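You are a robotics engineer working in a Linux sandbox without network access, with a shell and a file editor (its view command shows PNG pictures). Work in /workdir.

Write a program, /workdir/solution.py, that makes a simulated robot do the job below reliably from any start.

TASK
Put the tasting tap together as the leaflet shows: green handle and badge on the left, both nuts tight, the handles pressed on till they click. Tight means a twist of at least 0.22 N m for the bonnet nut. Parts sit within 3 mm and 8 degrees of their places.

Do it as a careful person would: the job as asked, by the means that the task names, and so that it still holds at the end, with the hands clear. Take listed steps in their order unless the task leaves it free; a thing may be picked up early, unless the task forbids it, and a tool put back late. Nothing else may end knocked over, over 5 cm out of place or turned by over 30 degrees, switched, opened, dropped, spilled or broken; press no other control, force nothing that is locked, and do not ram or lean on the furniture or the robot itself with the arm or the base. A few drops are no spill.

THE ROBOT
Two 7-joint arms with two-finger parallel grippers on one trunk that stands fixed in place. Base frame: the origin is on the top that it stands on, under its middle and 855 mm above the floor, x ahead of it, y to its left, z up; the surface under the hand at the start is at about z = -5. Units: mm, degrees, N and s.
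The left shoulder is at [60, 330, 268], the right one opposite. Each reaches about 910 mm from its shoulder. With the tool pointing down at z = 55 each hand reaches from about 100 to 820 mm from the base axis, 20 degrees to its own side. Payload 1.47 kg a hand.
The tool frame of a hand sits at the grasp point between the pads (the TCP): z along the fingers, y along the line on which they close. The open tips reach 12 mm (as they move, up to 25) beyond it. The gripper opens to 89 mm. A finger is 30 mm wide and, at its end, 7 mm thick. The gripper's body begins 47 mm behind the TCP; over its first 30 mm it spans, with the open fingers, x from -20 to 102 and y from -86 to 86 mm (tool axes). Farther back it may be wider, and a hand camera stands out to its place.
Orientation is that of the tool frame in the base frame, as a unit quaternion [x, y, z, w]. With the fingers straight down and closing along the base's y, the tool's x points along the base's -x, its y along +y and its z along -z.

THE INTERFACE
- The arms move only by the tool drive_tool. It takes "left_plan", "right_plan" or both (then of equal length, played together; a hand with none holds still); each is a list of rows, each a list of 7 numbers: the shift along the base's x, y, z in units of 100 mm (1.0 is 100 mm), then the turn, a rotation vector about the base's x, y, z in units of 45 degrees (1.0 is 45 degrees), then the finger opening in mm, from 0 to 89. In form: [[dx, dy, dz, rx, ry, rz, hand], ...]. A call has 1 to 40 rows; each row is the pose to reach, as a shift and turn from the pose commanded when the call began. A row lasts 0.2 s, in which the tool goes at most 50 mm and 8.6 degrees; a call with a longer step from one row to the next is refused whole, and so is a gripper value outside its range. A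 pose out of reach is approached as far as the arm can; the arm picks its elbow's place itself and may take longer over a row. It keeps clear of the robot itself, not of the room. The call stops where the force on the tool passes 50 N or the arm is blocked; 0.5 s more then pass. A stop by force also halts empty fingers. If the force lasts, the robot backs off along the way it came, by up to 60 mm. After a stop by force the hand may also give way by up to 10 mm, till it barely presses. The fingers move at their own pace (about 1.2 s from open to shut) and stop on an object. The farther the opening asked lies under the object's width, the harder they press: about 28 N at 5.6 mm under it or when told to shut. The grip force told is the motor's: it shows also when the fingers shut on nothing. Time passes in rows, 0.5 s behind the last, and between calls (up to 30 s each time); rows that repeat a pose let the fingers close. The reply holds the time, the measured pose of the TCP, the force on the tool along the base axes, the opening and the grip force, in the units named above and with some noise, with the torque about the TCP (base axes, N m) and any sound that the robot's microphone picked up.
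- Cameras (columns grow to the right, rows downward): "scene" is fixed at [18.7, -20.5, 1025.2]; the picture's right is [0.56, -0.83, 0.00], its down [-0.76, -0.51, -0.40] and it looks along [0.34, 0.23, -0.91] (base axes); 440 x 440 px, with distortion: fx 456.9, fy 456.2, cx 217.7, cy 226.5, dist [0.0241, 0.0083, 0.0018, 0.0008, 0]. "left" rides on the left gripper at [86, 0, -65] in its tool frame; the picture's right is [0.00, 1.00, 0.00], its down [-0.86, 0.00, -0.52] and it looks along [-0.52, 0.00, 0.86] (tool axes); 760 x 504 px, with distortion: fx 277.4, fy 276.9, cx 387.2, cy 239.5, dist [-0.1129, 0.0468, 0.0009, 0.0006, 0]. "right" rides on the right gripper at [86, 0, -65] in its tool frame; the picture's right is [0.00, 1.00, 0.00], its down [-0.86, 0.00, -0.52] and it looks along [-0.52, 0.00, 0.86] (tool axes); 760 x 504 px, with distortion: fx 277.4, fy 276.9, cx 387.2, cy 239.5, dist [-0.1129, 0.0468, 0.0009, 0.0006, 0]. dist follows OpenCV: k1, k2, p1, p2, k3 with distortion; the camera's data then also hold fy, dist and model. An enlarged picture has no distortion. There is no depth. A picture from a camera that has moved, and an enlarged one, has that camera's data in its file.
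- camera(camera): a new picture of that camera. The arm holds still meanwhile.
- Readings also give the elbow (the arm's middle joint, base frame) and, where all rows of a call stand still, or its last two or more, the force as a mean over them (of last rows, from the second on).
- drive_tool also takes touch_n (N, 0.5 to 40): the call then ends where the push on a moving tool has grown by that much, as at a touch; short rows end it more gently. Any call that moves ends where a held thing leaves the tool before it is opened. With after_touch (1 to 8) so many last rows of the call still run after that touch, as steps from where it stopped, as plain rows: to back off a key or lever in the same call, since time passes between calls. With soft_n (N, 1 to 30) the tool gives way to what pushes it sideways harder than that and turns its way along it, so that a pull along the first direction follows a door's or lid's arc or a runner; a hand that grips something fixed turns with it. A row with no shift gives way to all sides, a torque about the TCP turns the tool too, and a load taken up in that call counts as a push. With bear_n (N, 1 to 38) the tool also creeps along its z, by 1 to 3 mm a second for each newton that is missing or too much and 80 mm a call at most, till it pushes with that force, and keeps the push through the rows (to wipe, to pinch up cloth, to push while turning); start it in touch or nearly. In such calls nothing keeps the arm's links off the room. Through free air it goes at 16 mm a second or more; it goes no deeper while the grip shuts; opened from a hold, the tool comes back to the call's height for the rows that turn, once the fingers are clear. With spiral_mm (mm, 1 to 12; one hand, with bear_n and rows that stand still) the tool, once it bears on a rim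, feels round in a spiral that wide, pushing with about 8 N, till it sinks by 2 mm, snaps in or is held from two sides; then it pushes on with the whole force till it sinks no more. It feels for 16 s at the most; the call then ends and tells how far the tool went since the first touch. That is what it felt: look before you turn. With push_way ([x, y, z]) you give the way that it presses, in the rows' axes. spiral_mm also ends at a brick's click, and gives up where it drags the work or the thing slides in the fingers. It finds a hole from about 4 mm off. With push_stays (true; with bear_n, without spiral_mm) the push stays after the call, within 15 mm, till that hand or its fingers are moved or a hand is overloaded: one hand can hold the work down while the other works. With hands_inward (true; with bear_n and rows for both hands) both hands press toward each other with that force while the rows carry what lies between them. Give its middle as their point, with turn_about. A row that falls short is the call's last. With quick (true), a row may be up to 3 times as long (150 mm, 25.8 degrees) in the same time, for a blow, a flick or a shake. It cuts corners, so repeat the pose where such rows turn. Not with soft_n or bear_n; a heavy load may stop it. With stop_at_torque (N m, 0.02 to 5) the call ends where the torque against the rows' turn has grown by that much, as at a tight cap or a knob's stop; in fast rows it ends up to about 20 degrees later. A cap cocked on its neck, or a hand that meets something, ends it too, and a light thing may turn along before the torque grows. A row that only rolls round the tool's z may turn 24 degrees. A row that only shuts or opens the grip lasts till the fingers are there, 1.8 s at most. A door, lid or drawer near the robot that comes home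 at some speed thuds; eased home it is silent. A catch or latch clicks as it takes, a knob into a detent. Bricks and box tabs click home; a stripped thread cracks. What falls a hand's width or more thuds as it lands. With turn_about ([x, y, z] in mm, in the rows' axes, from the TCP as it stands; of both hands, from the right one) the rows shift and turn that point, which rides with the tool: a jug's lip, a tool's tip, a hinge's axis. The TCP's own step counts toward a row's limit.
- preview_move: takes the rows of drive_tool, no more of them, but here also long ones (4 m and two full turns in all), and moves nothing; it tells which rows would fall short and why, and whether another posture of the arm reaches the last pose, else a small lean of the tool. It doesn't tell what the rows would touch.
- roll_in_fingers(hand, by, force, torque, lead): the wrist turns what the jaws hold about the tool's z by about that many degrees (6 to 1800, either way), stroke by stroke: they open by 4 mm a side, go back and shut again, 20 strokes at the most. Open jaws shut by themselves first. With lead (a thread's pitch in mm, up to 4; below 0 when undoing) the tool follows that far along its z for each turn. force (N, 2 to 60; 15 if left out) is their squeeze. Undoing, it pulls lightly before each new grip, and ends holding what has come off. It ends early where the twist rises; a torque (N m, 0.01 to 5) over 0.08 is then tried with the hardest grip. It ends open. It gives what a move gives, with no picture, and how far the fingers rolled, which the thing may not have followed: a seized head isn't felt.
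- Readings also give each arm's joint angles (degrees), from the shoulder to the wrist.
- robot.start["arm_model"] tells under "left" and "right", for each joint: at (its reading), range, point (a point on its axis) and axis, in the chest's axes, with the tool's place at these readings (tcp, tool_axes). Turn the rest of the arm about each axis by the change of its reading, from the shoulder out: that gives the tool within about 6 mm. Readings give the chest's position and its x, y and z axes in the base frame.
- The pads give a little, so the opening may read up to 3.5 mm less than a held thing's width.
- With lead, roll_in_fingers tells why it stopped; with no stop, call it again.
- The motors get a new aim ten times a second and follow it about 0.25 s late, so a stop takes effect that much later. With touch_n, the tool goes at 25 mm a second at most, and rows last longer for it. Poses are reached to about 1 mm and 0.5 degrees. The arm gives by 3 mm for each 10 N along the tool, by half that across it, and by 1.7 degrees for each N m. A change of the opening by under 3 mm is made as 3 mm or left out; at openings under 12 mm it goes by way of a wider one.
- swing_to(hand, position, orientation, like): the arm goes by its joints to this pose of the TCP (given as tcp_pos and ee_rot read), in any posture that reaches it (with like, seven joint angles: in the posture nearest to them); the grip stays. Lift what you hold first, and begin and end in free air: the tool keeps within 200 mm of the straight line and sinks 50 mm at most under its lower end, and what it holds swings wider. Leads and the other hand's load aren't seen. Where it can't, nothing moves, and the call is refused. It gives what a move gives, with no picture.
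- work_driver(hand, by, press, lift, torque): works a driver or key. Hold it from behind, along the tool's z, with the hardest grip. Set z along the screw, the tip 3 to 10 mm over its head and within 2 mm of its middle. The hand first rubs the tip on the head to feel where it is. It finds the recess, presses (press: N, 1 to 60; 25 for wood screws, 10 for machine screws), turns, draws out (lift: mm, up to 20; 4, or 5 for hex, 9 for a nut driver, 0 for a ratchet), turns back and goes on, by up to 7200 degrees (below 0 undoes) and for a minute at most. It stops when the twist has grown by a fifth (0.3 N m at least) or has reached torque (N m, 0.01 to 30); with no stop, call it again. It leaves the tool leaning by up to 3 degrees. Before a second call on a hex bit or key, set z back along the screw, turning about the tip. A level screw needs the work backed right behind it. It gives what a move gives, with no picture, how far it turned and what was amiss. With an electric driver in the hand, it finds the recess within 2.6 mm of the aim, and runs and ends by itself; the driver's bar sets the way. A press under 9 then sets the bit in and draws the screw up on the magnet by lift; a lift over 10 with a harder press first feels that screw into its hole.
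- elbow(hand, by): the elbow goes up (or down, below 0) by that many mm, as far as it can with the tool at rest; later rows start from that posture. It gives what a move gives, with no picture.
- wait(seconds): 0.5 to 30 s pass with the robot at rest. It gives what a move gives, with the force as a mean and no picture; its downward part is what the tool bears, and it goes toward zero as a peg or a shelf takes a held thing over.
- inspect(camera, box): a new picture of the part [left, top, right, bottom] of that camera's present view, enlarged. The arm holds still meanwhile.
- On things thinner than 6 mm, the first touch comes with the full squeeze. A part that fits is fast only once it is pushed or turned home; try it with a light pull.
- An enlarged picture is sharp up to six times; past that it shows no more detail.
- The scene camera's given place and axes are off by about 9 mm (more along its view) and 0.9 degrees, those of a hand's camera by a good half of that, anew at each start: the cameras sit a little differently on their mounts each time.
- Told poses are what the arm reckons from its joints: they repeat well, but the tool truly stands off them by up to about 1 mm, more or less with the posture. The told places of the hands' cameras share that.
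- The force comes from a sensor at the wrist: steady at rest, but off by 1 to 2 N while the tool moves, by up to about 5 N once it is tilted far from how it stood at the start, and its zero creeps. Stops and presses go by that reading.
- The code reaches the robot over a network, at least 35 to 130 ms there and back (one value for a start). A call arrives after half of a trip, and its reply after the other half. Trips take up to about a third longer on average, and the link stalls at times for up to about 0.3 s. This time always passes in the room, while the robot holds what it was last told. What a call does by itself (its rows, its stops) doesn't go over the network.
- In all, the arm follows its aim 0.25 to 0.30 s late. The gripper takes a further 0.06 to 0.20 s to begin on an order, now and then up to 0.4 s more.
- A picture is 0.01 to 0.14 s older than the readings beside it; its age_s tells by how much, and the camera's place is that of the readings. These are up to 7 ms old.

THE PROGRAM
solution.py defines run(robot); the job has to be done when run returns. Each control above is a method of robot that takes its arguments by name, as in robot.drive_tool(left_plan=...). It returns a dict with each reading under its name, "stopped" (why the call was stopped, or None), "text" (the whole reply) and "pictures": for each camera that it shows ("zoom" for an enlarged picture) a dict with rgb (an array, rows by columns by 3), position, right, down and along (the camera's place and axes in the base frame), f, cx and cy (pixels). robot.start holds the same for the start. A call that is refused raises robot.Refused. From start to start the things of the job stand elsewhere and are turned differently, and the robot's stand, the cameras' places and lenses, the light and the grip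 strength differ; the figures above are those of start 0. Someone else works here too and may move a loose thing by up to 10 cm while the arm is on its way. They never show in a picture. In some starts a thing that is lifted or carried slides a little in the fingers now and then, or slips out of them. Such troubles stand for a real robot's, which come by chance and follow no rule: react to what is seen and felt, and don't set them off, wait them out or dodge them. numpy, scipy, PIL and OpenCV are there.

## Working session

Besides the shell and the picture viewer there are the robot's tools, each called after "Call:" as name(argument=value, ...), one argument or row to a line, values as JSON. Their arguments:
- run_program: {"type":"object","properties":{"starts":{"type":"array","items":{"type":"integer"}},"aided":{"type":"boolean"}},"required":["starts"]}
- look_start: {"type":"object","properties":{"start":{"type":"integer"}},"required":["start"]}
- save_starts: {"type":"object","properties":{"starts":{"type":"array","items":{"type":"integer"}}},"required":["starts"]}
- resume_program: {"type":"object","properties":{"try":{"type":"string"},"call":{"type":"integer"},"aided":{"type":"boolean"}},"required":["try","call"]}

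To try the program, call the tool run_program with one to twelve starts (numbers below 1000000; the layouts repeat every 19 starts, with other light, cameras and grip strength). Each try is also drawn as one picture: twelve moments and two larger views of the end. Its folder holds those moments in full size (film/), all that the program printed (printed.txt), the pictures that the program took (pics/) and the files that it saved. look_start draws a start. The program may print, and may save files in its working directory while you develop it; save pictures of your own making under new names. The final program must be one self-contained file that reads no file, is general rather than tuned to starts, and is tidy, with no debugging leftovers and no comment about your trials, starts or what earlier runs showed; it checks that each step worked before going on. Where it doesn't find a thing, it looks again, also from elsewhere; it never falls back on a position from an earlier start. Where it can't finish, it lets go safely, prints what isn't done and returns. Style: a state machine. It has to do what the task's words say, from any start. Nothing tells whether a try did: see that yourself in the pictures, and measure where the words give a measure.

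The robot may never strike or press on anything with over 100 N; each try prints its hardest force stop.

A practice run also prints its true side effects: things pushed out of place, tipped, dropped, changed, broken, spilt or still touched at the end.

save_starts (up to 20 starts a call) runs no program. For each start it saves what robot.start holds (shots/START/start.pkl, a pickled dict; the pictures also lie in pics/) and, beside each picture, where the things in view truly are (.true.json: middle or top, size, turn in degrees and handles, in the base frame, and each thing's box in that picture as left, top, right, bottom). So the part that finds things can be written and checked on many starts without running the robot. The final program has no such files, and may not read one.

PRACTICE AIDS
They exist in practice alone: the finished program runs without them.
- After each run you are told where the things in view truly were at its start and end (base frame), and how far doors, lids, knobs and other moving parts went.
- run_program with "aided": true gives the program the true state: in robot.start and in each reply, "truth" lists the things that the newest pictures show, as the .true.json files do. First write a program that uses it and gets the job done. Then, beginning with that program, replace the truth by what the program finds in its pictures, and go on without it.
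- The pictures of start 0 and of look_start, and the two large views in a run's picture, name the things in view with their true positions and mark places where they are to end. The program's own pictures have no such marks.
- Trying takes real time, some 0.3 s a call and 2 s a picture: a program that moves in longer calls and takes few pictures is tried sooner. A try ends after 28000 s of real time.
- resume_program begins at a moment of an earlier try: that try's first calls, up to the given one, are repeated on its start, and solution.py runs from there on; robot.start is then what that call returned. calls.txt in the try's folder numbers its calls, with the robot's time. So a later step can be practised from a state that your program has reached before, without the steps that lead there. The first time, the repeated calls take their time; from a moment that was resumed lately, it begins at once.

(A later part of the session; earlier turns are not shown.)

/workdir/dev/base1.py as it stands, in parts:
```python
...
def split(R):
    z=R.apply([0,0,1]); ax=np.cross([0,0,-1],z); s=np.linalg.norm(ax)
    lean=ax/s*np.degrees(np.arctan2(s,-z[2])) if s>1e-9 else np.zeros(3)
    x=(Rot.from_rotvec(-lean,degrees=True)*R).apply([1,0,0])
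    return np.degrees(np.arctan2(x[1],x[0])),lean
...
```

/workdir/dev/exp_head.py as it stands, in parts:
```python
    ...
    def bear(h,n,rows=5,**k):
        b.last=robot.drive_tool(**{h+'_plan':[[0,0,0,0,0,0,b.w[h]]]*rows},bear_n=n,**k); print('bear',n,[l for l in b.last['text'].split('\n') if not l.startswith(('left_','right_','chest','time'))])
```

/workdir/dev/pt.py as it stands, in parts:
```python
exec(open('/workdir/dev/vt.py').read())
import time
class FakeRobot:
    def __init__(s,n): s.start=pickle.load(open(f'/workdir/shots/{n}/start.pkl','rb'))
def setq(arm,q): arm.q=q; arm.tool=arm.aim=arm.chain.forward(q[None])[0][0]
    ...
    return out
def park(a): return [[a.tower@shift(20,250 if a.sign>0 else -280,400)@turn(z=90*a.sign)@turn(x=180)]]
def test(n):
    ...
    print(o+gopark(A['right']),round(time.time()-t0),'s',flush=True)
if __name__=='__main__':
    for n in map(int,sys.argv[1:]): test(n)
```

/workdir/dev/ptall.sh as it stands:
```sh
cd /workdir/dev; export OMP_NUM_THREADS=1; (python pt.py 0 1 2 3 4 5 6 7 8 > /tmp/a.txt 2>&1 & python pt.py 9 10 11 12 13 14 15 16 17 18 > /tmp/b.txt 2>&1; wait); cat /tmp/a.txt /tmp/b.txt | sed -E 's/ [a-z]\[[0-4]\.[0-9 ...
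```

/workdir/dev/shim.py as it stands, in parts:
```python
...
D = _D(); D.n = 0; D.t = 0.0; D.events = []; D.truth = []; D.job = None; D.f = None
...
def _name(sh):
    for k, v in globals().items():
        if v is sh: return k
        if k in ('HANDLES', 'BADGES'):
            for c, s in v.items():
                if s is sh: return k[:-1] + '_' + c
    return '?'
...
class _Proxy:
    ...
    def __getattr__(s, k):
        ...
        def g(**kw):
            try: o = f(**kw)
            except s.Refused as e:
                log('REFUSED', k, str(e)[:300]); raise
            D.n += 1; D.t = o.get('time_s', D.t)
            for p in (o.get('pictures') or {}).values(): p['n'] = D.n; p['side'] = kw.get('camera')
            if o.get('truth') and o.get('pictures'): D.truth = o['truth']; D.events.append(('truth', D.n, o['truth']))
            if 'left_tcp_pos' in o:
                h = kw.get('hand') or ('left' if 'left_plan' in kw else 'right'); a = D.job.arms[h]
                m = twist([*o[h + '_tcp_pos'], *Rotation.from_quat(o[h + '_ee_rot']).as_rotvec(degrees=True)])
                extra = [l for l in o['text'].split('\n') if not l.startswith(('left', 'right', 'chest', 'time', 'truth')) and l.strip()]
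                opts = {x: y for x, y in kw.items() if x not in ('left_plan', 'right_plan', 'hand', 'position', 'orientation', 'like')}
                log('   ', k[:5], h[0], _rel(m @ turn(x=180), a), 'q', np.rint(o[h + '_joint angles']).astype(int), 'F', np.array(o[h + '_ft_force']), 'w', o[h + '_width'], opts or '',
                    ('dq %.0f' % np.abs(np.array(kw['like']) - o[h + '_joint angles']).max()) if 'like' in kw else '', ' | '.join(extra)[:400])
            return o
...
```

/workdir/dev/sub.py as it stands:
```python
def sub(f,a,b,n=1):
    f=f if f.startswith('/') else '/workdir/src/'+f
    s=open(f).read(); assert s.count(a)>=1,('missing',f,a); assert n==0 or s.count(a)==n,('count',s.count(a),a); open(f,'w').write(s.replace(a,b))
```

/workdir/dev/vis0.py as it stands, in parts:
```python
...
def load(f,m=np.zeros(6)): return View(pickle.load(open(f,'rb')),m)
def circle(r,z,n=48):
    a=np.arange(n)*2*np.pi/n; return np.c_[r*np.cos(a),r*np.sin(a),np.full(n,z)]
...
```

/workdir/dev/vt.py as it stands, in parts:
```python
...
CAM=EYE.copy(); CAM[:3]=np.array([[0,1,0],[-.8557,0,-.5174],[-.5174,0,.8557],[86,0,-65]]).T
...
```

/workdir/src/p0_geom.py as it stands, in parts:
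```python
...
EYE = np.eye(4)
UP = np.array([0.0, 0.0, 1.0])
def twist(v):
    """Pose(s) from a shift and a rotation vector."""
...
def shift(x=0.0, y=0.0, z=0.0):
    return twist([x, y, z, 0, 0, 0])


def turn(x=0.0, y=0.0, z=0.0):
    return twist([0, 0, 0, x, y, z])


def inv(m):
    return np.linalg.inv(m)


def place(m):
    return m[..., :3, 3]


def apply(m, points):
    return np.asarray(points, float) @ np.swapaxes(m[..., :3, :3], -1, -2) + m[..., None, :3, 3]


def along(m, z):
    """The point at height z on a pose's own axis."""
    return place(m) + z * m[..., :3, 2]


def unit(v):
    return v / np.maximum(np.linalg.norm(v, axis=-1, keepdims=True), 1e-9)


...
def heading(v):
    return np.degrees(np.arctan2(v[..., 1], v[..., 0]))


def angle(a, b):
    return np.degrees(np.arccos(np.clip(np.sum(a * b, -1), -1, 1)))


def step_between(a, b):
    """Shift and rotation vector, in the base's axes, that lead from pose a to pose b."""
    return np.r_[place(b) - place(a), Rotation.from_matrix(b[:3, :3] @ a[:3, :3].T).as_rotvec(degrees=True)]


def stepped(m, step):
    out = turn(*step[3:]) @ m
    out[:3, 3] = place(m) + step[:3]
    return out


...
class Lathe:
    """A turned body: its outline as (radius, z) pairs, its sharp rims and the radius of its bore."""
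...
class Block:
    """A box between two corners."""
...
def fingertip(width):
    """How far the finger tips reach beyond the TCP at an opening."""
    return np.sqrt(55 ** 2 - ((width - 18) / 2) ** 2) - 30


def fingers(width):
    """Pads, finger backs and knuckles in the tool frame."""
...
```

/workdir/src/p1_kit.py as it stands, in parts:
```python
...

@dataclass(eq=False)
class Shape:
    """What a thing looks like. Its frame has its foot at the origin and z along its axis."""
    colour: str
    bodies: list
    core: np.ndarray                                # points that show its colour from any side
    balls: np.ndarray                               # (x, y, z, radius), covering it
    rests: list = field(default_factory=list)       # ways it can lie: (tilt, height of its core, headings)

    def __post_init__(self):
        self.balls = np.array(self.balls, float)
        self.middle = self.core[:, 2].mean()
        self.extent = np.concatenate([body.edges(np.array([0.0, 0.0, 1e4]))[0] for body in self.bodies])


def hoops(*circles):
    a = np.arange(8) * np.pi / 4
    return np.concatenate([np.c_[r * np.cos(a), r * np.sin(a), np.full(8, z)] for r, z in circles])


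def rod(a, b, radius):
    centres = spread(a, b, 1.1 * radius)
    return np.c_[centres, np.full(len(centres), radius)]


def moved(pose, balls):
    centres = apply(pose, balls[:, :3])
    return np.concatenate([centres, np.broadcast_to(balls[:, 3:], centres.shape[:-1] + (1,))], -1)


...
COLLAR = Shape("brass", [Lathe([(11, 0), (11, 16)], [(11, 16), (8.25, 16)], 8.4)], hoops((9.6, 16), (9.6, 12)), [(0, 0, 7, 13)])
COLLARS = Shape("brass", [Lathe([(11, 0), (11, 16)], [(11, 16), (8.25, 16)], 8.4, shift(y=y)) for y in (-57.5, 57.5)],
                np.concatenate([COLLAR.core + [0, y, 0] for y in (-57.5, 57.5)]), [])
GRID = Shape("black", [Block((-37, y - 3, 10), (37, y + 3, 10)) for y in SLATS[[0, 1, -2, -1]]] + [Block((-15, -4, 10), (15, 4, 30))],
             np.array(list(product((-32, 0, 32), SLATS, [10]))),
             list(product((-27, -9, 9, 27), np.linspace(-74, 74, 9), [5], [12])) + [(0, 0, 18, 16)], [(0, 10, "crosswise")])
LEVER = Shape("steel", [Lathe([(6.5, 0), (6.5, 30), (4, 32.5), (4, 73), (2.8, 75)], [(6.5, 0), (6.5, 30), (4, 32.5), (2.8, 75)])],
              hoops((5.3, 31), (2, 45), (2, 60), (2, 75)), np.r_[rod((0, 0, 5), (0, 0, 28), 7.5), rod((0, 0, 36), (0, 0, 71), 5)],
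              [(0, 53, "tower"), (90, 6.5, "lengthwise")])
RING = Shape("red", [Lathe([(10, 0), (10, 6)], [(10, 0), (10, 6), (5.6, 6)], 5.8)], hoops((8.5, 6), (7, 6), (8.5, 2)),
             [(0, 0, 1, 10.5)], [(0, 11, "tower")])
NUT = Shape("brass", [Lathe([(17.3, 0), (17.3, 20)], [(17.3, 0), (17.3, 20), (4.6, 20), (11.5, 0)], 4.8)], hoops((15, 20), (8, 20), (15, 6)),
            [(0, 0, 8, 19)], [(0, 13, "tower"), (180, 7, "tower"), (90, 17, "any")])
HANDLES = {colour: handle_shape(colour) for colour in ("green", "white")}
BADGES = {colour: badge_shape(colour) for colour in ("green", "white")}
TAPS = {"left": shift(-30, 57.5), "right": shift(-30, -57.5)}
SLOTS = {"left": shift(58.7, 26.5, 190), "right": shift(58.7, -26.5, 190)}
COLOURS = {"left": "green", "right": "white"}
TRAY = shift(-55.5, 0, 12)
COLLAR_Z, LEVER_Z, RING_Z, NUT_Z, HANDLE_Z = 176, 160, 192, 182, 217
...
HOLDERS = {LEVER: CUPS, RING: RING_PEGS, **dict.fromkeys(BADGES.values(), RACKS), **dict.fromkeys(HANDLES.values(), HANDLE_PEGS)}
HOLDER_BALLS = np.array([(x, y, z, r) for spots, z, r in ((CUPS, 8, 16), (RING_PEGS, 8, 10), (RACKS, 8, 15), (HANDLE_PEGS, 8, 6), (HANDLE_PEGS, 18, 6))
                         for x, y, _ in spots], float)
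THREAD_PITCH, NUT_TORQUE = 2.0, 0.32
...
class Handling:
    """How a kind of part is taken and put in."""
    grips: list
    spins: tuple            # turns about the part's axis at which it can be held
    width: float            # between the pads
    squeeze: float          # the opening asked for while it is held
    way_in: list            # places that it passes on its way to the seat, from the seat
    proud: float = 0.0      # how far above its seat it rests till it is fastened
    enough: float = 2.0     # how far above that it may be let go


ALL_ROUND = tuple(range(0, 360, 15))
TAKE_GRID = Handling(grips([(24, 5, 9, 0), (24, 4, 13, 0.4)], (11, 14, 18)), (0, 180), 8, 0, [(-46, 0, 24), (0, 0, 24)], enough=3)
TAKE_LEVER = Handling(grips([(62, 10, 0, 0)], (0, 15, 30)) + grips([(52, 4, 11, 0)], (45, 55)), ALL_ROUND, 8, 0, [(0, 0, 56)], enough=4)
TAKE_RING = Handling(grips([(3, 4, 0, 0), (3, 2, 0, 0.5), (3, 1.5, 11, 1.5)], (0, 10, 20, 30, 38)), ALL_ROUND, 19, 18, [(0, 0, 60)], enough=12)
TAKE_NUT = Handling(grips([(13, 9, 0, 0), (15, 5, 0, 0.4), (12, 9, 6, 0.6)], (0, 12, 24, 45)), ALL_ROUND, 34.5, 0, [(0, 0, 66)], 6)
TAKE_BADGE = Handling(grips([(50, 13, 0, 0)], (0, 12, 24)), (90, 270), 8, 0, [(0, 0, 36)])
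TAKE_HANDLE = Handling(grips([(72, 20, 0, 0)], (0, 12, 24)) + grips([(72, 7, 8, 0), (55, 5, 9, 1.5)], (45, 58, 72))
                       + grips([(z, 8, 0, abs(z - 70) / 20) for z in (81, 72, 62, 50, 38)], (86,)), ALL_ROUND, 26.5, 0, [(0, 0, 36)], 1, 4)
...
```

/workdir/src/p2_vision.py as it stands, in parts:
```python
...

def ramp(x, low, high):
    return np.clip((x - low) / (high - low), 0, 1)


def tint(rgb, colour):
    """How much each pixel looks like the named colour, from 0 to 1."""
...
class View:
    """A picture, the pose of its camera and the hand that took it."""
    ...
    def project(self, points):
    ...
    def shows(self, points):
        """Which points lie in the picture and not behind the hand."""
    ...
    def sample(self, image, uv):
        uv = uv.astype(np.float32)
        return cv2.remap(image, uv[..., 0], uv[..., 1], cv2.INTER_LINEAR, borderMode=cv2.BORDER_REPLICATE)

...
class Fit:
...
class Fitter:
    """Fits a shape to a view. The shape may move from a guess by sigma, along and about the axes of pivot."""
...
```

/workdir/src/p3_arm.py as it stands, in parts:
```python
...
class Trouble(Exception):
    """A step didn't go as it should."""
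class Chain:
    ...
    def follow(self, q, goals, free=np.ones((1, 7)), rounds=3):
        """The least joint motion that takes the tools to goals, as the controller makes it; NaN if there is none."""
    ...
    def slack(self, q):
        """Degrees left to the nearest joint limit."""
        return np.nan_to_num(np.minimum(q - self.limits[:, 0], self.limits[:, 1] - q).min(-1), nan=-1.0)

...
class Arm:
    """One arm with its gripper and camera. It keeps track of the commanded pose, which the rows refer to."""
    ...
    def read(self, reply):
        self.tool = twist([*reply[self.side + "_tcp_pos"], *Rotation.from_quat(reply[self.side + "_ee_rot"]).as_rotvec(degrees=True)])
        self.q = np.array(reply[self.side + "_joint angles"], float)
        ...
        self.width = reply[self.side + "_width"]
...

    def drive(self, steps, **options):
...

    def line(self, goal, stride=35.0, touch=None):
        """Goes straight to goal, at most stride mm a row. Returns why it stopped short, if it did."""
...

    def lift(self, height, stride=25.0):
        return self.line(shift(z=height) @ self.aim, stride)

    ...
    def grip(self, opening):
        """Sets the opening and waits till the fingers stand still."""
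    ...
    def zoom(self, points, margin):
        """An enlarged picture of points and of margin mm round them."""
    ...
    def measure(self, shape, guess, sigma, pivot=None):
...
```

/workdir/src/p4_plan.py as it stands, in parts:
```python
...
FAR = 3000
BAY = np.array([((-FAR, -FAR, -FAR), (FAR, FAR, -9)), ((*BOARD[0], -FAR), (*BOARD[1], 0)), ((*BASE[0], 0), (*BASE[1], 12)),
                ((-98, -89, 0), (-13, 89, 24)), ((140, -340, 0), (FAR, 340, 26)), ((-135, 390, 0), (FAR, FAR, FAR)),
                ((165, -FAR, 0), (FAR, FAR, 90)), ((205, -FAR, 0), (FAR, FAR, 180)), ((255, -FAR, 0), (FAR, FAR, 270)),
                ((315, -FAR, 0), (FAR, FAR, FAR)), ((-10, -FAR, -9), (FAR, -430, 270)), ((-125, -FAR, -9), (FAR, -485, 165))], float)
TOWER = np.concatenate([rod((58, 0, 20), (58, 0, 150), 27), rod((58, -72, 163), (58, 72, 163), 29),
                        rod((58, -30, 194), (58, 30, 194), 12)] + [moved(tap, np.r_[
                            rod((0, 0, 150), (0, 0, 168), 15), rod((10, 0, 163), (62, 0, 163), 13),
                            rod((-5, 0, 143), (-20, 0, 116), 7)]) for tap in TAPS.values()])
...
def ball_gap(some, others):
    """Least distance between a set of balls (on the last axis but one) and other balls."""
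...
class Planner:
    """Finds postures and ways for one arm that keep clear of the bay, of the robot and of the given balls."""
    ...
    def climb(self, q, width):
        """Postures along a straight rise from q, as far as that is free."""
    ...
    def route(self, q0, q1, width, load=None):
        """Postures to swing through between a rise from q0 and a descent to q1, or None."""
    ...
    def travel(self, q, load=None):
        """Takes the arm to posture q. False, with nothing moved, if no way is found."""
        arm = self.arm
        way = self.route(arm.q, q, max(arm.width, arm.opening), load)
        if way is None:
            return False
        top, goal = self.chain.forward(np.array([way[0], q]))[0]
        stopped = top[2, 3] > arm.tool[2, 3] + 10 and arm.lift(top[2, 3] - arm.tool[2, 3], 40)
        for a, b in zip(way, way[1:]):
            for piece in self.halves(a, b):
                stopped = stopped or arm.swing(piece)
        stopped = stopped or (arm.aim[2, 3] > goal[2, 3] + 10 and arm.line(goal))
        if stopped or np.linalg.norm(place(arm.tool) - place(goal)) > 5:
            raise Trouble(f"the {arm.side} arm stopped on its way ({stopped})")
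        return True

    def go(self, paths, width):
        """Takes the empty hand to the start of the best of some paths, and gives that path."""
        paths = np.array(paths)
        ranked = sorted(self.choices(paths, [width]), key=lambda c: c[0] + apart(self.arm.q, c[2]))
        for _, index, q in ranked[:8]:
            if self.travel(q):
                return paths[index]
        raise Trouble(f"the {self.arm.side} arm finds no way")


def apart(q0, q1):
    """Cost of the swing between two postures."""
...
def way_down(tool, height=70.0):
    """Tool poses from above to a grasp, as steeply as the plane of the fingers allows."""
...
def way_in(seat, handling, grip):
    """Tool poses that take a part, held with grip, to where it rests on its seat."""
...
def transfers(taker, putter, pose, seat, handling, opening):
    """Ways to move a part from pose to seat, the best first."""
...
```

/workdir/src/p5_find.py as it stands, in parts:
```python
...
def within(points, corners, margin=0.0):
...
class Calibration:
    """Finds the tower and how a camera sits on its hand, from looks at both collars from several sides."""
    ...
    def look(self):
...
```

```bash
cd /workdir && python - <<'E'
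import sys; sys.path.insert(0,'/workdir/dev')
from sub import sub
sub('p1_kit.py','''RING = Shape(''','''STEM = Shape("steel", [Lathe([(4, 32.5), (4, 73), (2.8, 75)], [(2.8, 75)])], hoops((2, 45), (2, 60), (2, 75)), [])
SLOT = Shape("steel", [Block((-x, -y, 14), (x, y, 14)) for x, y in ((7.15, 12.2), (3.25, 8.25))], hoops((6, 14)), [])
RING = Shape(''')
s=open('/workdir/src/p1_kit.py').read()
s=s[:s.index('@dataclass(eq=False)\nclass Step')]+'''@dataclass(eq=False)
class Step:
    name: str
    shape: Shape
    handling: Handling
    seat: np.ndarray        # where the part ends, in the tower's frame
    landmark: tuple = None  # the shape that shows where the seat is, and its height over the seat
    tap: str = None

    @property
    def shown(self):
        """What is seen of the part on its seat."""
        return STEM if self.shape is LEVER else self.shape


def leaflet():
    """The steps in the leaflet's order."""
    steps = [Step("drip grid", GRID, TAKE_GRID, TRAY)]
    for name, shape, handling, z, below, below_z in (("lever", LEVER, TAKE_LEVER, LEVER_Z, COLLAR, COLLAR_Z),
                                                     ("seal ring", RING, TAKE_RING, RING_Z, COLLAR, COLLAR_Z),
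                                                     ("bonnet nut", NUT, TAKE_NUT, NUT_Z, RING, RING_Z)):
        steps += [Step(f"{side} {name}", shape, handling, TAPS[side] @ shift(z=z), (below, below_z - z), side) for side in TAPS]
    steps += [Step(f"{colour} badge", BADGES[colour], TAKE_BADGE, SLOTS[side], (SLOT, 0)) for side, colour in COLOURS.items()]
    return steps + [Step(f"{colour} handle", HANDLES[colour], TAKE_HANDLE, TAPS[side] @ shift(z=HANDLE_Z), (NUT, NUT_Z - HANDLE_Z), side)
                    for side, colour in COLOURS.items()]


'''
open('/workdir/src/p1_kit.py','w').write(s)
sub('p3_arm.py','''    def lift(self''','''    def bear(self, force, **options):
        """Presses straight down with that force."""
        self.drive(np.zeros((8, 6)), bear_n=force, push_way=[0, 0, -1], **options)
        self.aim = self.tool

    def lift(self''')
E
cat >> src/p5_find.py <<'E'
@dataclass(eq=False)
class Part:
    """A loose part, and by how much it may differ from this pose."""
    shape: Shape
    pose: np.ndarray
    sigma: tuple = (3, 3, 2.5, 8, 8, 8)

    @property
    def middle(self):
        return along(self.pose, self.shape.middle)


def ground(points):
    """Height of the bench, the board, the tower's base or the tray under points of the tower's frame."""
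    return np.max([np.where(within(points, (low[:2], high[:2])), high[2], -FAR) for low, high in BAY[:4]], 0)


class Search:
    """Looks for loose parts: colours in one view suggest where they are, enlarged pictures confirm it."""
    IN_HOLDER = (1.5, 1.5, 0.6, 0.6, 0.6, 1.5)

    def __init__(self, arm, view, known):
        self.arm, self.view = arm, view
        self.spots = np.stack(np.meshgrid(np.arange(-280.0, 200, 4), np.arange(-480.0, 420, 4), 0.0), -1).reshape(-1, 3)
        self.spots[:, 2] = ground(self.spots)
        self.spots = self.spots[view.shows(apply(arm.tower, self.spots))]
        self.open = np.ones(view.rgb.shape[:2], np.float32)
        self.explain(known)

    def explain(self, balls):
        """Leaves out what these balls cover."""
        radii = self.view.picture["f"] * balls[:, 3] / np.linalg.norm(balls[:, :3] - self.view.eye, axis=1)
        for uv, radius in zip(self.view.project(balls[:, :3]), radii):
            cv2.circle(self.open, np.clip(uv, -9999, 9999).astype(int).tolist(), int(radius + 1), 0, -1)

    def mask(self, shape):
        """Where the shape's colour shows, without the wide areas of it."""
        mask = tint(self.view.rgb, shape.colour) * self.open
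        scale = self.view.picture["f"] / self.view.eye[2]
        if shape is not GRID:
            wide = cv2.getStructuringElement(cv2.MORPH_ELLIPSE, (int(60 * scale) | 1,) * 2)
            mask -= cv2.morphologyEx(mask, cv2.MORPH_OPEN, wide)
        return cv2.GaussianBlur(mask, (0, 0), 1.5 * scale)

    def guesses(self, shape):
        """Parts that the colours suggest: in the holders first, then resting anywhere in any way they can."""
        view, tower, mask = self.view, self.arm.tower, self.mask(shape)
        found = [Part(shape, tower @ shift(*spot), self.IN_HOLDER) for spot in HOLDERS.get(shape, ())]
        found = [part for part in found if view.shows([part.middle])[0]
                 and view.sample(mask, view.project(apply(part.pose[None], shape.core))).mean() > 0.2]
        near, voted = cv2.dilate(mask, np.ones((9, 9))), []
        for tilt, height, headings in shape.rests:
            spots = self.spots + [0, 0, height]
            uv = np.clip(view.project(apply(tower, spots)), 0, view.size - 1).astype(int)
            spots = spots[near[uv[:, 1], uv[:, 0]] > 0.45]
            spots = spots[::1 + len(spots) * len(headings) // 30000]
            turns = np.array([turn(z=a) @ turn(y=tilt) @ shift(z=-shape.middle) for a in headings])
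            poses = (tower @ twist(np.c_[spots, 0 * spots])[:, None] @ turns).reshape(-1, 4, 4) if len(spots) else tower[None]
            votes = view.sample(mask, view.project(apply(poses, shape.core))).mean(1)
            for _ in range(6):
                best = poses[votes.argmax()]
                if votes.max() > 0.4:
                    voted.append((votes.max(), Part(shape, best)))
                same = np.linalg.norm(along(poses, shape.middle) - along(best, shape.middle), axis=1) < 30
                votes[same & (angle(poses[:, :3, 2], best[:3, 2]) < 60)] = 0
        return found + [part for _, part in sorted(voted, key=lambda vote: -vote[0])]

    def parts(self, shape, count):
        """Up to count parts of this shape."""
        guesses, found = self.guesses(shape), []
        while guesses and len(found) < count:
            rivals = [part for part in guesses if np.linalg.norm(np.cross(part.middle - guesses[0].middle,
                                                                          unit(part.middle - self.view.eye))) < 20]
            view = self.arm.zoom(np.concatenate([apply(part.pose, shape.extent) for part in rivals]), 12)
            fits = [(Fitter(view, shape, part.pose, part.sigma).fit(), part.sigma) for part in rivals]
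            fit, sigma = max(fits, key=lambda f: f[0].score + 0.1 * (f[1] == self.IN_HOLDER))
            guesses = [part for part in guesses if part not in rivals]
            if fit.good:
                found.append(Part(shape, fit.pose, sigma))
                self.explain(moved(fit.pose, shape.balls))
                guesses = self.guesses(shape) if len(found) < count else []
        return found


E
cat > src/p6_job.py <<'E'
# ---------------------------------------------------------------- the job

class State(Enum):
    SURVEY = auto()
    CALIBRATE = auto()
    FIND = auto()
    APPROACH = auto()
    GRASP = auto()
    CARRY = auto()
    INSERT = auto()
    CHECK = auto()
    TIGHTEN = auto()
    PRESS = auto()
    SET_DOWN = auto()
    RECOVER = auto()
    FINISH = auto()
    DONE = auto()


class Job:
    """The state machine. Each state is a method that returns the next state; any trouble leads to RECOVER."""
    TRIES = 8

    def __init__(self, robot):
        self.robot = robot
        self.arms = {side: Arm(robot, side) for side in ("right", "left")}
        self.arm = self.arms["right"]       # the arm at work
        self.todo, self.done, self.loose = leaflet(), [], []
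        self.calibrated = []
        self.part = self.grip = None        # the part in work, and the tool's pose in its frame
        self.holding = False
        self.begin_step()

    def begin_step(self):
        self.troubles, self.offered, self.fastened = 0, False, False

    def run(self):
        state = State.SURVEY
        while state is not State.DONE:
            try:
                state = getattr(self, state.name.lower())()
            except (Trouble, self.robot.Refused) as trouble:
                print(f"{state.name}: {trouble}")
                self.troubles += 1
                state = State.RECOVER if self.troubles <= self.TRIES + 2 else State.FINISH

    # What the states share

    @property
    def step(self):
        return self.todo[0]

    def other(self, arm):
        return self.arms["left" if arm.side == "right" else "right"]

    def assembly(self, arm, but=None):
        """Balls that cover what sits on the tower, but for that on one tap."""
        return np.concatenate([moved(arm.tower @ step.seat, step.shape.balls) for step in self.done if but is None or step.tap != but]
                              + [moved(arm.tower @ TAPS[side] @ shift(z=COLLAR_Z), COLLAR.balls) for side in TAPS if side != but])

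    def planner(self, part=None, tap=None):
        """A planner for the arm at work that avoids everything but the given part and what is on the given tap."""
        holders = moved(self.arm.tower, HOLDER_BALLS)
        if part is not None and angle(part.pose[:3, 2], UP) < 10:
            holders = holders[np.linalg.norm(holders[:, :2] - part.pose[:2, 3], axis=1) > 6]
        loose = [moved(other.pose, other.shape.balls) for other in self.loose if other is not part]
        return Planner(self.arm, self.other(self.arm), np.concatenate([holders, self.assembly(self.arm, tap), *loose]))

    def lookouts(self):
        """Tool poses from which the arm at work sees its half of the board. It parks at the first."""
        sign = self.arm.sign
        return [self.arm.tower @ shift(x, sign * y - 15, 400) @ turn(z=sign * spin) @ turn(x=180)
                for x, y, spin in ((20, 265, 90), (-40, 110, 165), (30, 200, 10))]

    def park(self):
        if np.linalg.norm(step_between(self.arm.tool, self.lookouts()[0])) > 25:
            self.planner().go([self.lookouts()[:1]], self.arm.opening)

    def use(self, arm):
        if arm is not self.arm:
            self.park()
            self.arm = arm

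    def measure_grip(self):
        """Finds how the part sits in the fingers."""
        arm, shape = self.arm, self.step.shape
        for sigma in ((1.5, 0.5, 2, 1.5, 3, 1.5), (5, 1, 6, 4, 15, 4)) if arm.width > 3 else ():
            fit = arm.measure(shape, arm.tool @ inv(self.grip), sigma, arm.tool @ shift(z=18))
            if fit.good:
                self.grip = inv(fit.pose) @ arm.tool
                return
        raise Trouble(f"the {self.step.name} isn't seen in the fingers")

    def measure_seat(self):
        """The seat's pose, as the camera sees it from where the hand is."""
        seat = self.arm.tower @ self.step.seat
        if self.step.landmark is not None:
            shape, height = self.step.landmark
            fit = self.arm.measure(shape, seat @ shift(z=height), (0.8, 0.8, 0.15, 0, 0, 0))
            if fit.edges > 0.5 and np.linalg.norm(place(fit.pose) - along(seat, height)) < 2.5:
                return fit.pose @ shift(z=-height)
        return seat

    def let_go(self, way_out):
        self.arm.grip(min(self.arm.width + 14, 89))
        self.holding = False
        for pose in way_out:
            self.arm.line(pose, 15)

    # The states

    def survey(self):
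        """Finds the board, and takes both hands to its ends."""
        views = [View(self.robot.camera(camera="scene")["pictures"]["scene"])] + [arm.camera() for arm in self.arms.values()]
        tower, score = find_board(views)
        if score < 0.15:
            self.arm.line(shift(x=-20) @ self.arm.aim @ turn(z=10))
            raise Trouble("the work board isn't seen")
        for self.arm in self.arms.values():
            self.arm.tower, self.arm.opening = tower, 40.0
            beyond = max(self.arm.sign * (inv(tower) @ self.arm.tool)[1, 3] - 240, 0)
            self.arm.line(shift(*(-self.arm.sign * beyond * tower[:3, 1])) @ self.arm.aim)
            self.park()
        tower, _ = find_board(views[1:] + [arm.camera() for arm in self.arms.values()])
        for arm in self.arms.values():
            arm.tower = tower
        return State.CALIBRATE

    def calibrate(self):
        """Measures the tower and the camera's mount, with one arm after the other."""
        self.use(next(arm for arm in self.arms.values() if arm not in self.calibrated))
        arm, calibration = self.arm, Calibration(self.arm)
        for spin, roll, pitch in ((170, 0, 0), (100, -35, 0), (10, -10, -25), (60, 20, -10), (140, -10, -30), (50, -20, 20), (90, 0, 0)):
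            poses = [[arm.tower @ shift(-30, 0, 192) @ turn(arm.sign * roll * share, pitch * share) @ turn(z=arm.sign * spin + more)
                      @ turn(x=180) @ shift(z=-95)] for share in (1, 0.7, 0.4, 0) for more in (0, -15, 15)]
            self.planner().go(poses, arm.opening, np.repeat([0, 2, 4, 6], 3))
            calibration.look()
            if len(calibration.looks) >= 5 and calibration.error < 2:
                self.calibrated.append(arm)
                return State.FIND if len(self.calibrated) == 2 else State.CALIBRATE
        raise Trouble(f"the {arm.side} camera doesn't see the taps well")

    def find(self):
        """Looks for all loose parts, from one lookout after the other till the wanted one is among them."""
        first = self.arms["left" if self.step.shape in (GRID, LEVER, RING) else "right"]
        shapes = [step.shape for step in self.todo]
        for index, arm in product(range(3), (first, self.other(first))):
            self.use(arm)
            self.planner().go([[self.lookouts()[index]]], arm.opening)
            half = apply(arm.tower, list(product((-200, 160), (arm.sign * 90, arm.sign * 430), [0])))
            search = Search(arm, arm.camera() if index else arm.zoom(half, 5), np.r_[moved(arm.tower, TOWER), self.assembly(arm)])
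            self.loose = [part for shape in sorted(dict.fromkeys(shapes), key=lambda shape: PLAINNESS.index(shape.colour))
                          for part in search.parts(shape, shapes.count(shape))]
            if any(part.shape is self.step.shape for part in self.loose):
                return State.APPROACH
        raise Trouble(f"the {self.step.name} isn't found")

    def approach(self):
        """Chooses a part and a grip that also suits the seat, and takes the open hand over it."""
        step, arm, options = self.step, self.arm, []
        for room, part in product((20, 9), [part for part in self.loose if part.shape is step.shape]):
            if not options or options[0][0].cost > 6:
                opening = step.handling.width + room
                ways = transfers(self.planner(part), self.planner(part, step.tap), part.pose, arm.tower @ step.seat, step.handling, opening)
                options = sorted(options + [(way, part, opening) for way in ways], key=lambda option: option[0].cost)
        for way, part, opening in options[:12]:
            planner = self.planner(part)
            if planner.route(way.take_q, way.put_q, step.handling.width, moved(inv(way.take_grip), step.shape.balls)):
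                arm.grip(opening)
                if planner.travel(way.take_q):
                    self.part, self.grip = part, way.take_grip
                    return State.GRASP
        raise Trouble(f"the {step.name} is out of reach")

    def grasp(self):
        """Measures the part from close by, takes it and lifts it."""
        step, arm, part = self.step, self.arm, self.part
        fit = arm.measure(part.shape, part.pose, part.sigma)
        if not fit.good or np.linalg.norm(along(fit.pose, part.shape.middle) - part.middle) > 10:
            raise Trouble(f"the {step.name} is no longer where it was")
        above, near, _, hold = way_down(fit.pose @ self.grip)
        arm.line(near, 12)
        arm.line(hold, 3, touch=5)
        if np.linalg.norm(place(arm.tool) - place(hold)) > 3:
            raise Trouble(f"something is in the way of the {step.name}")
        arm.grip(step.handling.squeeze)
        if not 0.6 * step.handling.width < arm.width < step.handling.width + 3:
            self.let_go([above])
            raise Trouble(f"the fingers missed the {step.name}")
        self.holding, self.grip = True, inv(fit.pose) @ arm.tool
        self.loose.remove(part)
        if arm.lift(30, 6) or arm.line(above):
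            raise Trouble(f"the {step.name} didn't come along")
        return State.CARRY

    def carry(self):
        """Takes the part to the start of its way in."""
        step, arm, planner = self.step, self.arm, self.planner(tap=self.step.tap)
        self.measure_grip()
        seat, grips = arm.tower @ step.seat, [turn(z=spin) @ self.grip for spin in step.handling.put_spins]
        choices = planner.choices(np.array([way_in(seat, step.handling, grip) for grip in grips]), [arm.width + 14])
        self.offered = True
        for _, index, q in sorted(choices, key=lambda choice: choice[0] + apart(arm.q, choice[2]))[:12]:
            self.grip = grips[index]
            if self.planner().travel(q, moved(inv(self.grip), step.shape.balls)):
                return State.INSERT
        self.troubles += 1
        return State.SET_DOWN

    def insert(self):
        """Lines the part up with its seat by sight, feels it in and lets go."""
        step, arm, handling = self.step, self.arm, self.step.handling
        seat = self.measure_seat()
        self.measure_grip()
        *way, goal = way_in(seat, handling, self.grip)
        arm.line(way[0], 10)
        arm.sounds, idle, aside = "", arm.force, np.zeros(3)
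        if len(handling.way_in) > 1 and arm.line(way[-1], 4, touch=5):
            raise Trouble(f"the {step.name} met something on its way in")
        for _ in range(4):
            before = arm.tool[2, 3]
            arm.line(shift(*aside) @ shift(z=-1.5) @ goal, 2, touch=5)
            if arm.tool[2, 3] - goal[2, 3] < handling.enough or arm.tool[2, 3] > before - 0.5:
                break
            aside += 0.2 * (arm.force - idle) * [1, 1, 0]
        if arm.tool[2, 3] - goal[2, 3] > handling.enough and self.troubles and not handling.squeeze:
            arm.bear(10, spiral_mm=3)
        if arm.tool[2, 3] - goal[2, 3] > handling.enough:
            raise Trouble(f"the {step.name} doesn't go in")
        self.let_go([way[-1], way[0]] if len(handling.way_in) > 1 else way[:1])
        return State.CHECK

    def check(self):
        """Looks whether the part is on its seat, if need be from other sides too."""
        step, arm = self.step, self.arm
        seat = arm.tower @ step.seat @ shift(z=0 if self.fastened else step.handling.proud)
        for spin in (None, 170, 90):
            if spin is not None:
                over = arm.tower @ shift(step.seat[0, 3], step.seat[1, 3], max(step.seat[2, 3] + 150, 310))
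                self.planner().go([[over @ turn(z=arm.sign * spin + more) @ turn(x=180)] for more in (0, -20, 20)], arm.opening)
            fit = arm.measure(step.shown, seat, (2, 2, 1.5, 2, 2, 2))
            off = np.linalg.norm(along(fit.pose, step.shown.middle) - along(seat, step.shown.middle))
            if fit.good and off < 3 and angle(fit.pose[:3, 2], UP) < 8:
                break
        else:
            self.offered = self.fastened = False
            raise Trouble(f"the {step.name} isn't on its seat")
        if step.handling.proud and not self.fastened:
            return State.TIGHTEN if step.shape is NUT else State.PRESS
        self.done.append(self.todo.pop(0))
        self.begin_step()
        return State.FIND if self.todo else State.FINISH

    def tighten(self):
        """Screws the nut down till the wrist feels the torque."""
        arm = self.arm
        arm.grip(52)
        nut = arm.tower @ self.step.seat @ shift(z=self.step.handling.proud)
        above, *_, hold = self.planner(tap=self.step.tap).go(
            [[nut @ turn(z=spin + roll) @ shift(z=z) @ turn(x=180) for z, roll in ((95, 0), (28, -65), (28, 65), (28, 0))]
             for spin in ALL_ROUND], arm.opening)
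        fit = arm.measure(NUT, nut, (1, 1, 1, 0, 0, 0))
        if not fit.good or arm.line(fit.pose @ inv(nut) @ hold, 5, touch=6):
            raise Trouble(f"the fingers don't get round the {self.step.name}")
        for _ in range(2):
            stopped = arm.read(self.robot.roll_in_fingers(hand=arm.side, by=1260, force=15, torque=NUT_TORQUE, lead=THREAD_PITCH))
            if stopped:
                break
        arm.aim, arm.opening = arm.tool, arm.width
        arm.lift(above[2, 3] - arm.tool[2, 3])
        if "torque asked for" not in str(stopped):
            raise Trouble(f"the {self.step.name} didn't come tight ({stopped})")
        self.fastened = True
        return State.CHECK

    def press(self):
        """Presses the handle down with the shut fingers, harder and harder till it clicks."""
        arm = self.arm
        top = arm.tower @ self.step.seat @ shift(z=85 + fingertip(0))
        arm.lift(40)
        above, touch = self.planner(tap=self.step.tap).go(
            [[top @ turn(z=spin) @ shift(z=z) @ turn(x=180) for z in (30, -5)] for spin in ALL_ROUND], arm.opening)
        arm.grip(0)
        arm.line(touch, 2, touch=4)
        for force in (22, 30, 38):
            arm.bear(force)
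            if "snap" in arm.sounds or "click" in arm.sounds:
                self.fastened = True
                break
        arm.lift(50)
        arm.aim = arm.tool
        arm.grip(40)
        if not self.fastened:
            raise Trouble(f"the {self.step.name} didn't click")
        return State.CHECK

    def set_down(self):
        """Puts the part down, the way it lay, where the board has most room."""
        arm, planner, shape = self.arm, self.planner(), self.step.shape
        spots = apply(arm.tower, list(product(range(-110, 81, 20), arm.sign * np.arange(150, 291, 20), [0])))
        spots = spots[np.argsort(-ball_gap(np.c_[spots, np.zeros(len(spots))][:, None], planner.balls))[:6]]
        lying = shift(*-self.part.middle) @ self.part.pose
        lying[2, 3] -= apply(lying, shape.extent)[:, 2].min()
        above, *_, down = planner.go([way_down(shift(*spot) @ turn(z=spin) @ lying @ self.grip) for spot in spots for spin in ALL_ROUND[::3]],
                                     arm.width + 14, load=moved(inv(self.grip), shape.balls))
        arm.line(shift(z=-3) @ down, 2.5, touch=4)
        self.let_go([above])
        return State.FIND if self.troubles < self.TRIES else State.FINISH

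    def recover(self):
        """Backs off, and goes on from what the hand holds."""
        arm = self.arm
        self.holding = self.holding and arm.width > self.step.handling.squeeze + 0.3 + 2 * (not self.step.handling.squeeze)
        arm.aim = arm.tool
        if len(self.calibrated) == 2:
            self.planner(self.part, self.step.tap).back_off()
        if self.holding:
            return State.SET_DOWN if self.troubles % 4 == 0 or self.troubles >= self.TRIES else State.CARRY
        arm.grip(40)
        if self.troubles >= self.TRIES:
            return State.FINISH
        if len(self.calibrated) < 2:
            self.calibrated = []
            return State.SURVEY
        return State.CHECK if self.offered else State.FIND

    def finish(self):
        """Takes the hands clear and tells what is left."""
        try:
            self.park()
        except (Trouble, self.robot.Refused) as trouble:
            print(f"FINISH: {trouble}")
        print("Not done: " + ", ".join(step.name for step in self.todo) if self.todo else "The tap is assembled.")
        return State.DONE


def run(robot):
    Job(robot).run()
E
python - <<'E'
import sys; sys.path.insert(0,'/workdir/dev')
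from sub import sub
sub('p4_plan.py','''    def go(self, paths, width):
        """Takes the empty hand to the start of the best of some paths, and gives that path."""
        paths = np.array(paths)
        ranked = sorted(self.choices(paths, [width]), key=lambda c: c[0] + apart(self.arm.q, c[2]))
        for _, index, q in ranked[:8]:
            if self.travel(q):
                return paths[index]
        raise Trouble(f"the {self.arm.side} arm finds no way")
''','''    def go(self, paths, width, penalty=0.0, load=None):
        """Takes the hand to the start of the best of some paths, and gives that path."""
        paths = np.array(paths)
        ranked = sorted(self.choices(paths, [width], penalty), key=lambda c: c[0] + apart(self.arm.q, c[2]))
        for _, index, q in ranked[:8]:
            if self.travel(q, load):
                return paths[index]
        raise Trouble(f"the {self.arm.side} arm finds no way")

    def back_off(self):
        """Lifts the hand off what it touches, as far as there is room."""
        self.arm.lift(np.clip(30 * (len(self.climb(self.arm.q, self.arm.width)) - 1), 15, 60), 10)
''')
sub('p4_plan.py','''        arm = self.arm
        way = self.route(''','''        arm = self.arm
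        if np.abs(q - arm.q).max() < 0.5:
            return True
        way = self.route(''')
sub('p1_kit.py','''    enough: float = 2.0     # how far above that it may be let go
''','''    enough: float = 2.0     # how far above that it may be let go

    @property
    def put_spins(self):
        """Turns about its axis that leave the part as it is."""
        return np.subtract(self.spins, self.spins[0])
''')
sub('p2_vision.py','''def ramp(''','''PLAINNESS = ("red", "brass", "green", "white", "black", "steel")


def ramp(''')
E
cat > dev/fake.py <<'E'
"""Kinematic stand-in for the robot: tests the state machine and the planner without pictures. usage: fake.py starts"""
import os; os.environ['OMP_NUM_THREADS']='1'
exec(open('/workdir/dev/pt.py').read().split("def park(a)")[0])
exec(open('/workdir/dev/shim.py').read())
class Fake:
    class Refused(Exception): pass
    def __init__(s,n,P=None,T=None):
        s.start=pickle.load(open(f'/workdir/shots/{n}/start.pkl','rb')); s.T=tower(n) if T is None else T; s.P=P or truth_parts(n); s.t=0
        s.A={h:Arm(s,h) for h in('left','right')}; s.held={}
        for a in s.A.values(): setq(a,a.q)
    def reply(s,**k):
        o=dict(stopped=None,text='',time_s=s.t); o.update(k)
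        for h,a in s.A.items():
            if h in s.held: p,g=s.held[h]; p[1]=a.tool@g
            o.update({h+'_tcp_pos':place(a.tool),h+'_ee_rot':Rotation.from_matrix(a.tool[:3,:3]).as_quat(),h+'_joint angles':a.q,h+'_ft_force':[0,0,0],h+'_width':a.width})
        return o
    def drive_tool(s,left_plan=None,right_plan=None,touch_n=None,bear_n=None,**k):
        h='left' if left_plan else 'right'; a=s.A[h]; rows=np.array(left_plan or right_plan); assert len(rows)<=40; m0=a.tool
        d=np.diff(np.r_[np.zeros((1,7)),rows],axis=0); assert np.linalg.norm(d[:,:3],axis=1).max()<=.5 and np.linalg.norm(d[:,3:6],axis=1).max()*45<=8.6
        for r in rows:
            q=a.chain.follow(a.q[None],stepped(m0,r[:6]*[100,100,100,45,45,45]),rounds=5)[0]; s.t+=.2
            if np.isnan(q).any() or (a.chain.slack(q)<-4 and q[3]>45): print('   LIMIT',D.state,D.job.step.name,a.q); break
            setq(a,q)
        s.t+=.5; w=rows[-1,6]
        if h in s.held and w>a.width: del s.held[h]
        if h not in s.held:
            for p in s.P:
                pw=next(t for t in leaflet() if t.shape is p[0]).handling.width
                if w<pw<a.width and ball_gap(np.r_[along(a.tool,20),0][None],moved(p[1],p[0].balls))<6: s.held[h]=p,inv(a.tool)@p[1]; w=pw; break
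            a.width=w
        return s.reply(**({'heard':'snap'} if bear_n else {}))
    def swing_to(s,hand,position,orientation,like):
        a=s.A[hand]; s.t+=1+np.abs(like-a.q).max()/50; setq(a,np.array(like)); return s.reply()
    def roll_in_fingers(s,hand,**k):
        p=min((p for p in s.P if p[0] is NUT),key=lambda p:np.linalg.norm(place(p[1])-place(s.A[hand].tool))); p[1][2,3]=s.T[2,3]+182; s.t+=100
        return s.reply(stopped='the twist at the wrist rose to the torque asked for')
    def camera(s,camera):
        p=dict(s.start['pictures'][camera])
        if camera in s.A: p.update(zip(('right','down','along','position'),(s.A[camera].tool@CAM)[:3].T))
        return dict(pictures={camera:p,'zoom':p})
    def inspect(s,camera,box): return s.camera(camera)
def truth_parts(n):
    if os.path.exists('/workdir/dev/poses.pkl'):
        P=[p for p in parts(n%19) if p[0] is not NUT and p[0] not in HANDLES.values()]
        P=[[a,tower(n)@inv(tower(n%19))@b] for a,b in P]
        return P+[[NUT if k=='NUT' else HANDLES[k[7:]],tower(n)@m] for k,m in pickle.load(open('/workdir/dev/poses.pkl','rb'))[n%19]]
    return parts(n)
def _fit(self):
    g=self.pose(np.zeros(6)); sh=LEVER if self.shape is STEM else self.shape
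    c={COLLARS:[R.T@Calibration.BETWEEN],COLLAR:[R.T@t@shift(z=COLLAR_Z) for t in TAPS.values()],SLOT:[R.T@t for t in SLOTS.values()]}.get(sh) or [p[1] for p in R.P if p[0] is sh]
    m=min(c,key=lambda m:np.linalg.norm(place(m)-place(g))); m=m@turn(z=heading((inv(m)@g)[:3,0]))
    seen=self.view.shows(apply(m,self.shape.extent)).mean()
    if seen<.35: print('   HIDDEN',D.state,D.job.step.name,_name(self.shape),round(seen,2))
    ok=float(np.linalg.norm(place(m)-place(g))<25); return Fit(m if ok else g,ok,ok)
def _init(self,view,shape,guess,sigma,pivot=None): self.view,self.shape,self.sigma,self.pivot,self.rest=view,shape,np.array(sigma,float),EYE,guess
Fitter.__init__=_init
find_board=lambda v:(R.T,.5)
Search.__init__=lambda s,arm,view,known:setattr(s,'arm',arm)
Search.parts=lambda s,shape,count:[Part(shape,p[1]) for p in R.P if p[0] is shape and (inv(R.T)@p[1])[1,3]*s.arm.sign>80 and p[1][2,3]<100]
_run=run
def one(n,**k):
    global R
    R=Fake(n,**k); os.makedirs(f'/tmp/fake/{n}',exist_ok=True); os.chdir(f'/tmp/fake/{n}'); print(n,end=': ',flush=True); _run(R); print('   robot %.0f s, cpu %.0f s, calls %d'%(R.t,time.process_time(),D.n),flush=True)
if __name__=='__main__': one(int(sys.argv[1]))
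E
cat > dev/fakeall.sh <<'E'
cd /workdir/dev; echo "$@" | tr ' ' '\n' | xargs -P2 -I{} sh -c 'python fake.py {} > /tmp/fake_{}.txt 2>&1'; for s in "$@"; do uniq /tmp/fake_$s.txt | tail -12 | cut -c1-200 | tr '\n' '|' | sed 's/   */ /g;s/The tap is assembled./OK/'; echo; done
E
sh dev/fakeall.sh 13 4
```

```text
13: OK| robot 570 s, cpu 42 s, calls 297|
4: CHECK: the left bonnet nut isn't on its seat|FIND: the right bonnet nut isn't found|Not done: right bonnet nut, green badge, white badge, green handle, white handle| robot 603 s, cpu 36 s, calls 327|
```

```bash
cd /workdir && grep -n -A42 "STATE find left bonnet" /tmp/fake/4/log.txt | cut -c1-150 | head -48
```

```text
164:[138 188s] STATE find left bonnet nut
165-[139 190s]     swing l (20.0,250.0,400.0 tilt 0.0@145 x@90) q [  1 -25   0 113   0  92  94] F [0 0 0] w 33.0  dq 0 
166-[140 190s] STATE approach left bonnet nut
167-[141 191s]     drive r (20.0,-280.0,400.0 tilt 0.0@21 x@-90) q [ 19 -16   0 105   0  91 106] F [0 0 0] w 54.5   
168-[142 193s]     swing r (-105.0,-169.9,98.5 tilt 0.0@-139 x@-60) q [ 44 -14   0 156   0  38 101] F [0 0 0] w 54.5  dq 0 
169-[142 193s] STATE grasp left bonnet nut
170-[143 193s]   fit NUT (-105.0,-169.9,0.0 tilt 0.0@0 x@-90) moved [0. 0. 0.] e1.00 c1.00
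171-[144 194s]     drive r (-105.0,-169.9,63.5 tilt 0.0@-33 x@-60) q [ 44  -8   0 157   0  30 101] F [0 0 0] w 54.5   
172-[145 197s]     drive r (-105.0,-169.9,28.5 tilt 0.0@15 x@-60) q [ 44  -1   0 158   0  22 101] F [0 0 0] w 54.5 {'touch_n': 5}  
173-[146 198s]     drive r (-105.0,-169.9,28.5 tilt 0.0@-35 x@-60) q [ 44  -1   0 158   0  22 101] F [0 0 0] w 34.5   
174-[147 198s]     drive r (-105.0,-169.9,28.5 tilt 0.0@-88 x@-60) q [ 44  -1   0 158   0  22 101] F [0 0 0] w 34.5   
175-[148 200s]     drive r (-105.0,-169.9,58.5 tilt 0.0@-2 x@-60) q [ 44  -7   0 158   0  29 101] F [0 0 0] w 34.5   
176-[149 201s]     drive r (-105.0,-169.9,98.5 tilt 0.0@-54 x@-60) q [ 44 -14   0 156   0  38 101] F [0 0 0] w 34.5   
177-[149 201s] STATE carry left bonnet nut
178-[150 201s]   fit NUT (-105.0,-169.9,70.0 tilt 0.0@-20 x@-90) moved [ 0. -0.  0.] e1.00 c1.00
179-[151 202s]     drive r (-105.0,-169.9,248.5 tilt 0.0@-8 x@-60) q [ 44 -29   0 141   0  68 101] F [0 0 0] w 34.5   
180-[152 204s]     swing r (-30.0,57.5,276.5 tilt 0.0@-126 x@15) q [57 14  0 92  0 74 39] F [0 0 0] w 34.5  dq 0 
181-[152 204s] STATE insert left bonnet nut
182-[153 204s]   fit RING (-30.0,57.5,190.5 tilt 0.0@98 x@-0) moved [-0.   0.  -1.5] e1.00 c1.00
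183-[154 204s]   fit NUT (-30.0,57.5,248.0 tilt 0.0@-126 x@0) moved [0. 0. 0.] e1.00 c1.00
184-[155 205s]     drive r (-30.0,57.5,275.0 tilt 0.0@37 x@15) q [57 14  0 92  0 74 39] F [0 0 0] w 34.5   
185-[156 212s]     drive r (-30.0,57.5,213.5 tilt 0.0@60 x@15) q [ 57  16   0 100   0  65  39] F [0 0 0] w 34.5 {'touch_n': 5}  
186-[157 213s]     drive r (-30.0,57.5,213.5 tilt 0.0@6 x@15) q [ 57  16   0 100   0  65  39] F [0 0 0] w 48.5   
187-[158 214s]     drive r (-30.0,57.5,275.0 tilt 0.0@-57 x@15) q [57 14  0 92  0 74 39] F [0 0 0] w 48.5   
188-[158 214s] STATE check left bonnet nut
189-[159 214s]   fit NUT (-30.0,57.5,185.0 tilt 0.0@74 x@0) moved [-0.  0. -3.] e1.00 c1.00
190-[160 218s]     swing r (-30.0,57.5,332.0 tilt 0.0@-14 x@170) q [  57   14    0   82    0   84 -116] F [0 0 0] w 48.5  dq 0 
191-[161 218s]   fit NUT (-30.0,57.5,185.0 tilt 0.0@74 x@0) moved [-0.  0. -3.] e1.00 c1.00
192-[162 219s]     drive r (-30.0,57.5,422.0 tilt 0.0@-126 x@170) q [  57   20    0   58    0  101 -116] F [0 0 0] w 48.5   
193-[163 223s]     swing r (70.0,-60.0,410.0 tilt 0.0@111 x@0) q [41 15  0 68  0 97 38] F [0 0 0] w 48.5  dq 0 
194-[164 226s]     swing r (-30.0,57.5,422.0 tilt 0.0@-126 x@-70) q [ 57  20   0  58   0 101 124] F [0 0 0] w 48.5  dq 0 
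195-[165 227s]     drive r (-30.0,57.5,332.0 tilt 0.0@-127 x@-70) q [ 57  14   0  82   0  84 124] F [0 0 0] w 48.5   
196-[166 227s]   fit NUT (-30.0,57.5,185.0 tilt 0.0@74 x@0) moved [-0.  0. -3.] e1.00 c1.00
197-[166 227s] TROUBLE check left bonnet nut Trouble("the left bonnet nut isn't on its seat")
198-[166 227s] STATE recover left bonnet nut
199-[167 229s]     drive r (-30.0,57.5,392.0 tilt 0.0@-127 x@-70) q [ 57  17   0  68   0  95 124] F [0 0 0] w 48.5   
200-[168 230s]     drive r (-30.0,57.5,392.0 tilt 0.0@-127 x@-70) q [ 57  17   0  68   0  95 124] F [0 0 0] w 40.0   
201:[168 230s] STATE find left bonnet nut
202-[169 232s]     swing r (20.0,-280.0,400.0 tilt 0.0@10 x@-90) q [ 19 -16   0 105   0  91 106] F [0 0 0] w 40.0  dq 0 
203-[170 232s] STATE approach left bonnet nut
204-[171 233s]     drive r (20.0,-280.0,400.0 tilt 0.0@21 x@-90) q [ 19 -16   0 105   0  91 106] F [0 0 0] w 54.5   
205-[172 234s]     swing r (-44.8,-343.0,192.2 tilt 14.0@90 x@-90) q [ 19 -26   0 148 -15  63 114] F [0 0 0] w 54.5  dq 0 
206-[173 236s]     drive r (-44.8,-343.0,102.2 tilt 14.0@90 x@-90) q [ 18 -16   0 156 -19  45 119] F [0 0 0] w 54.5   
207-[173 236s] STATE grasp left bonnet nut
208-[174 236s]   fit NUT (-44.8,-340.0,0.4 tilt 31.0@-90 x@-90) moved [0. 0. 0.] e1.00 c1.00
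209-[175 237s]     drive r (-44.8,-343.0,67.2 tilt 14.0@90 x@-90) q [ 17  -9   1 157 -22  38 123] F [0 0 0] w 54.5   
210-[176 240s]     drive r (-44.8,-343.0,32.2 tilt 14.0@90 x@-90) q [ 15  -2   1 158 -28  30 128] F [0 0 0] w 54.5 {'touch_n': 5}  
211-[177 240s]     drive r (-44.8,-343.0,32.2 tilt 14.0@90 x@-90) q [ 15  -2   1 158 -28  30 128] F [0 0 0] w 34.5   
```

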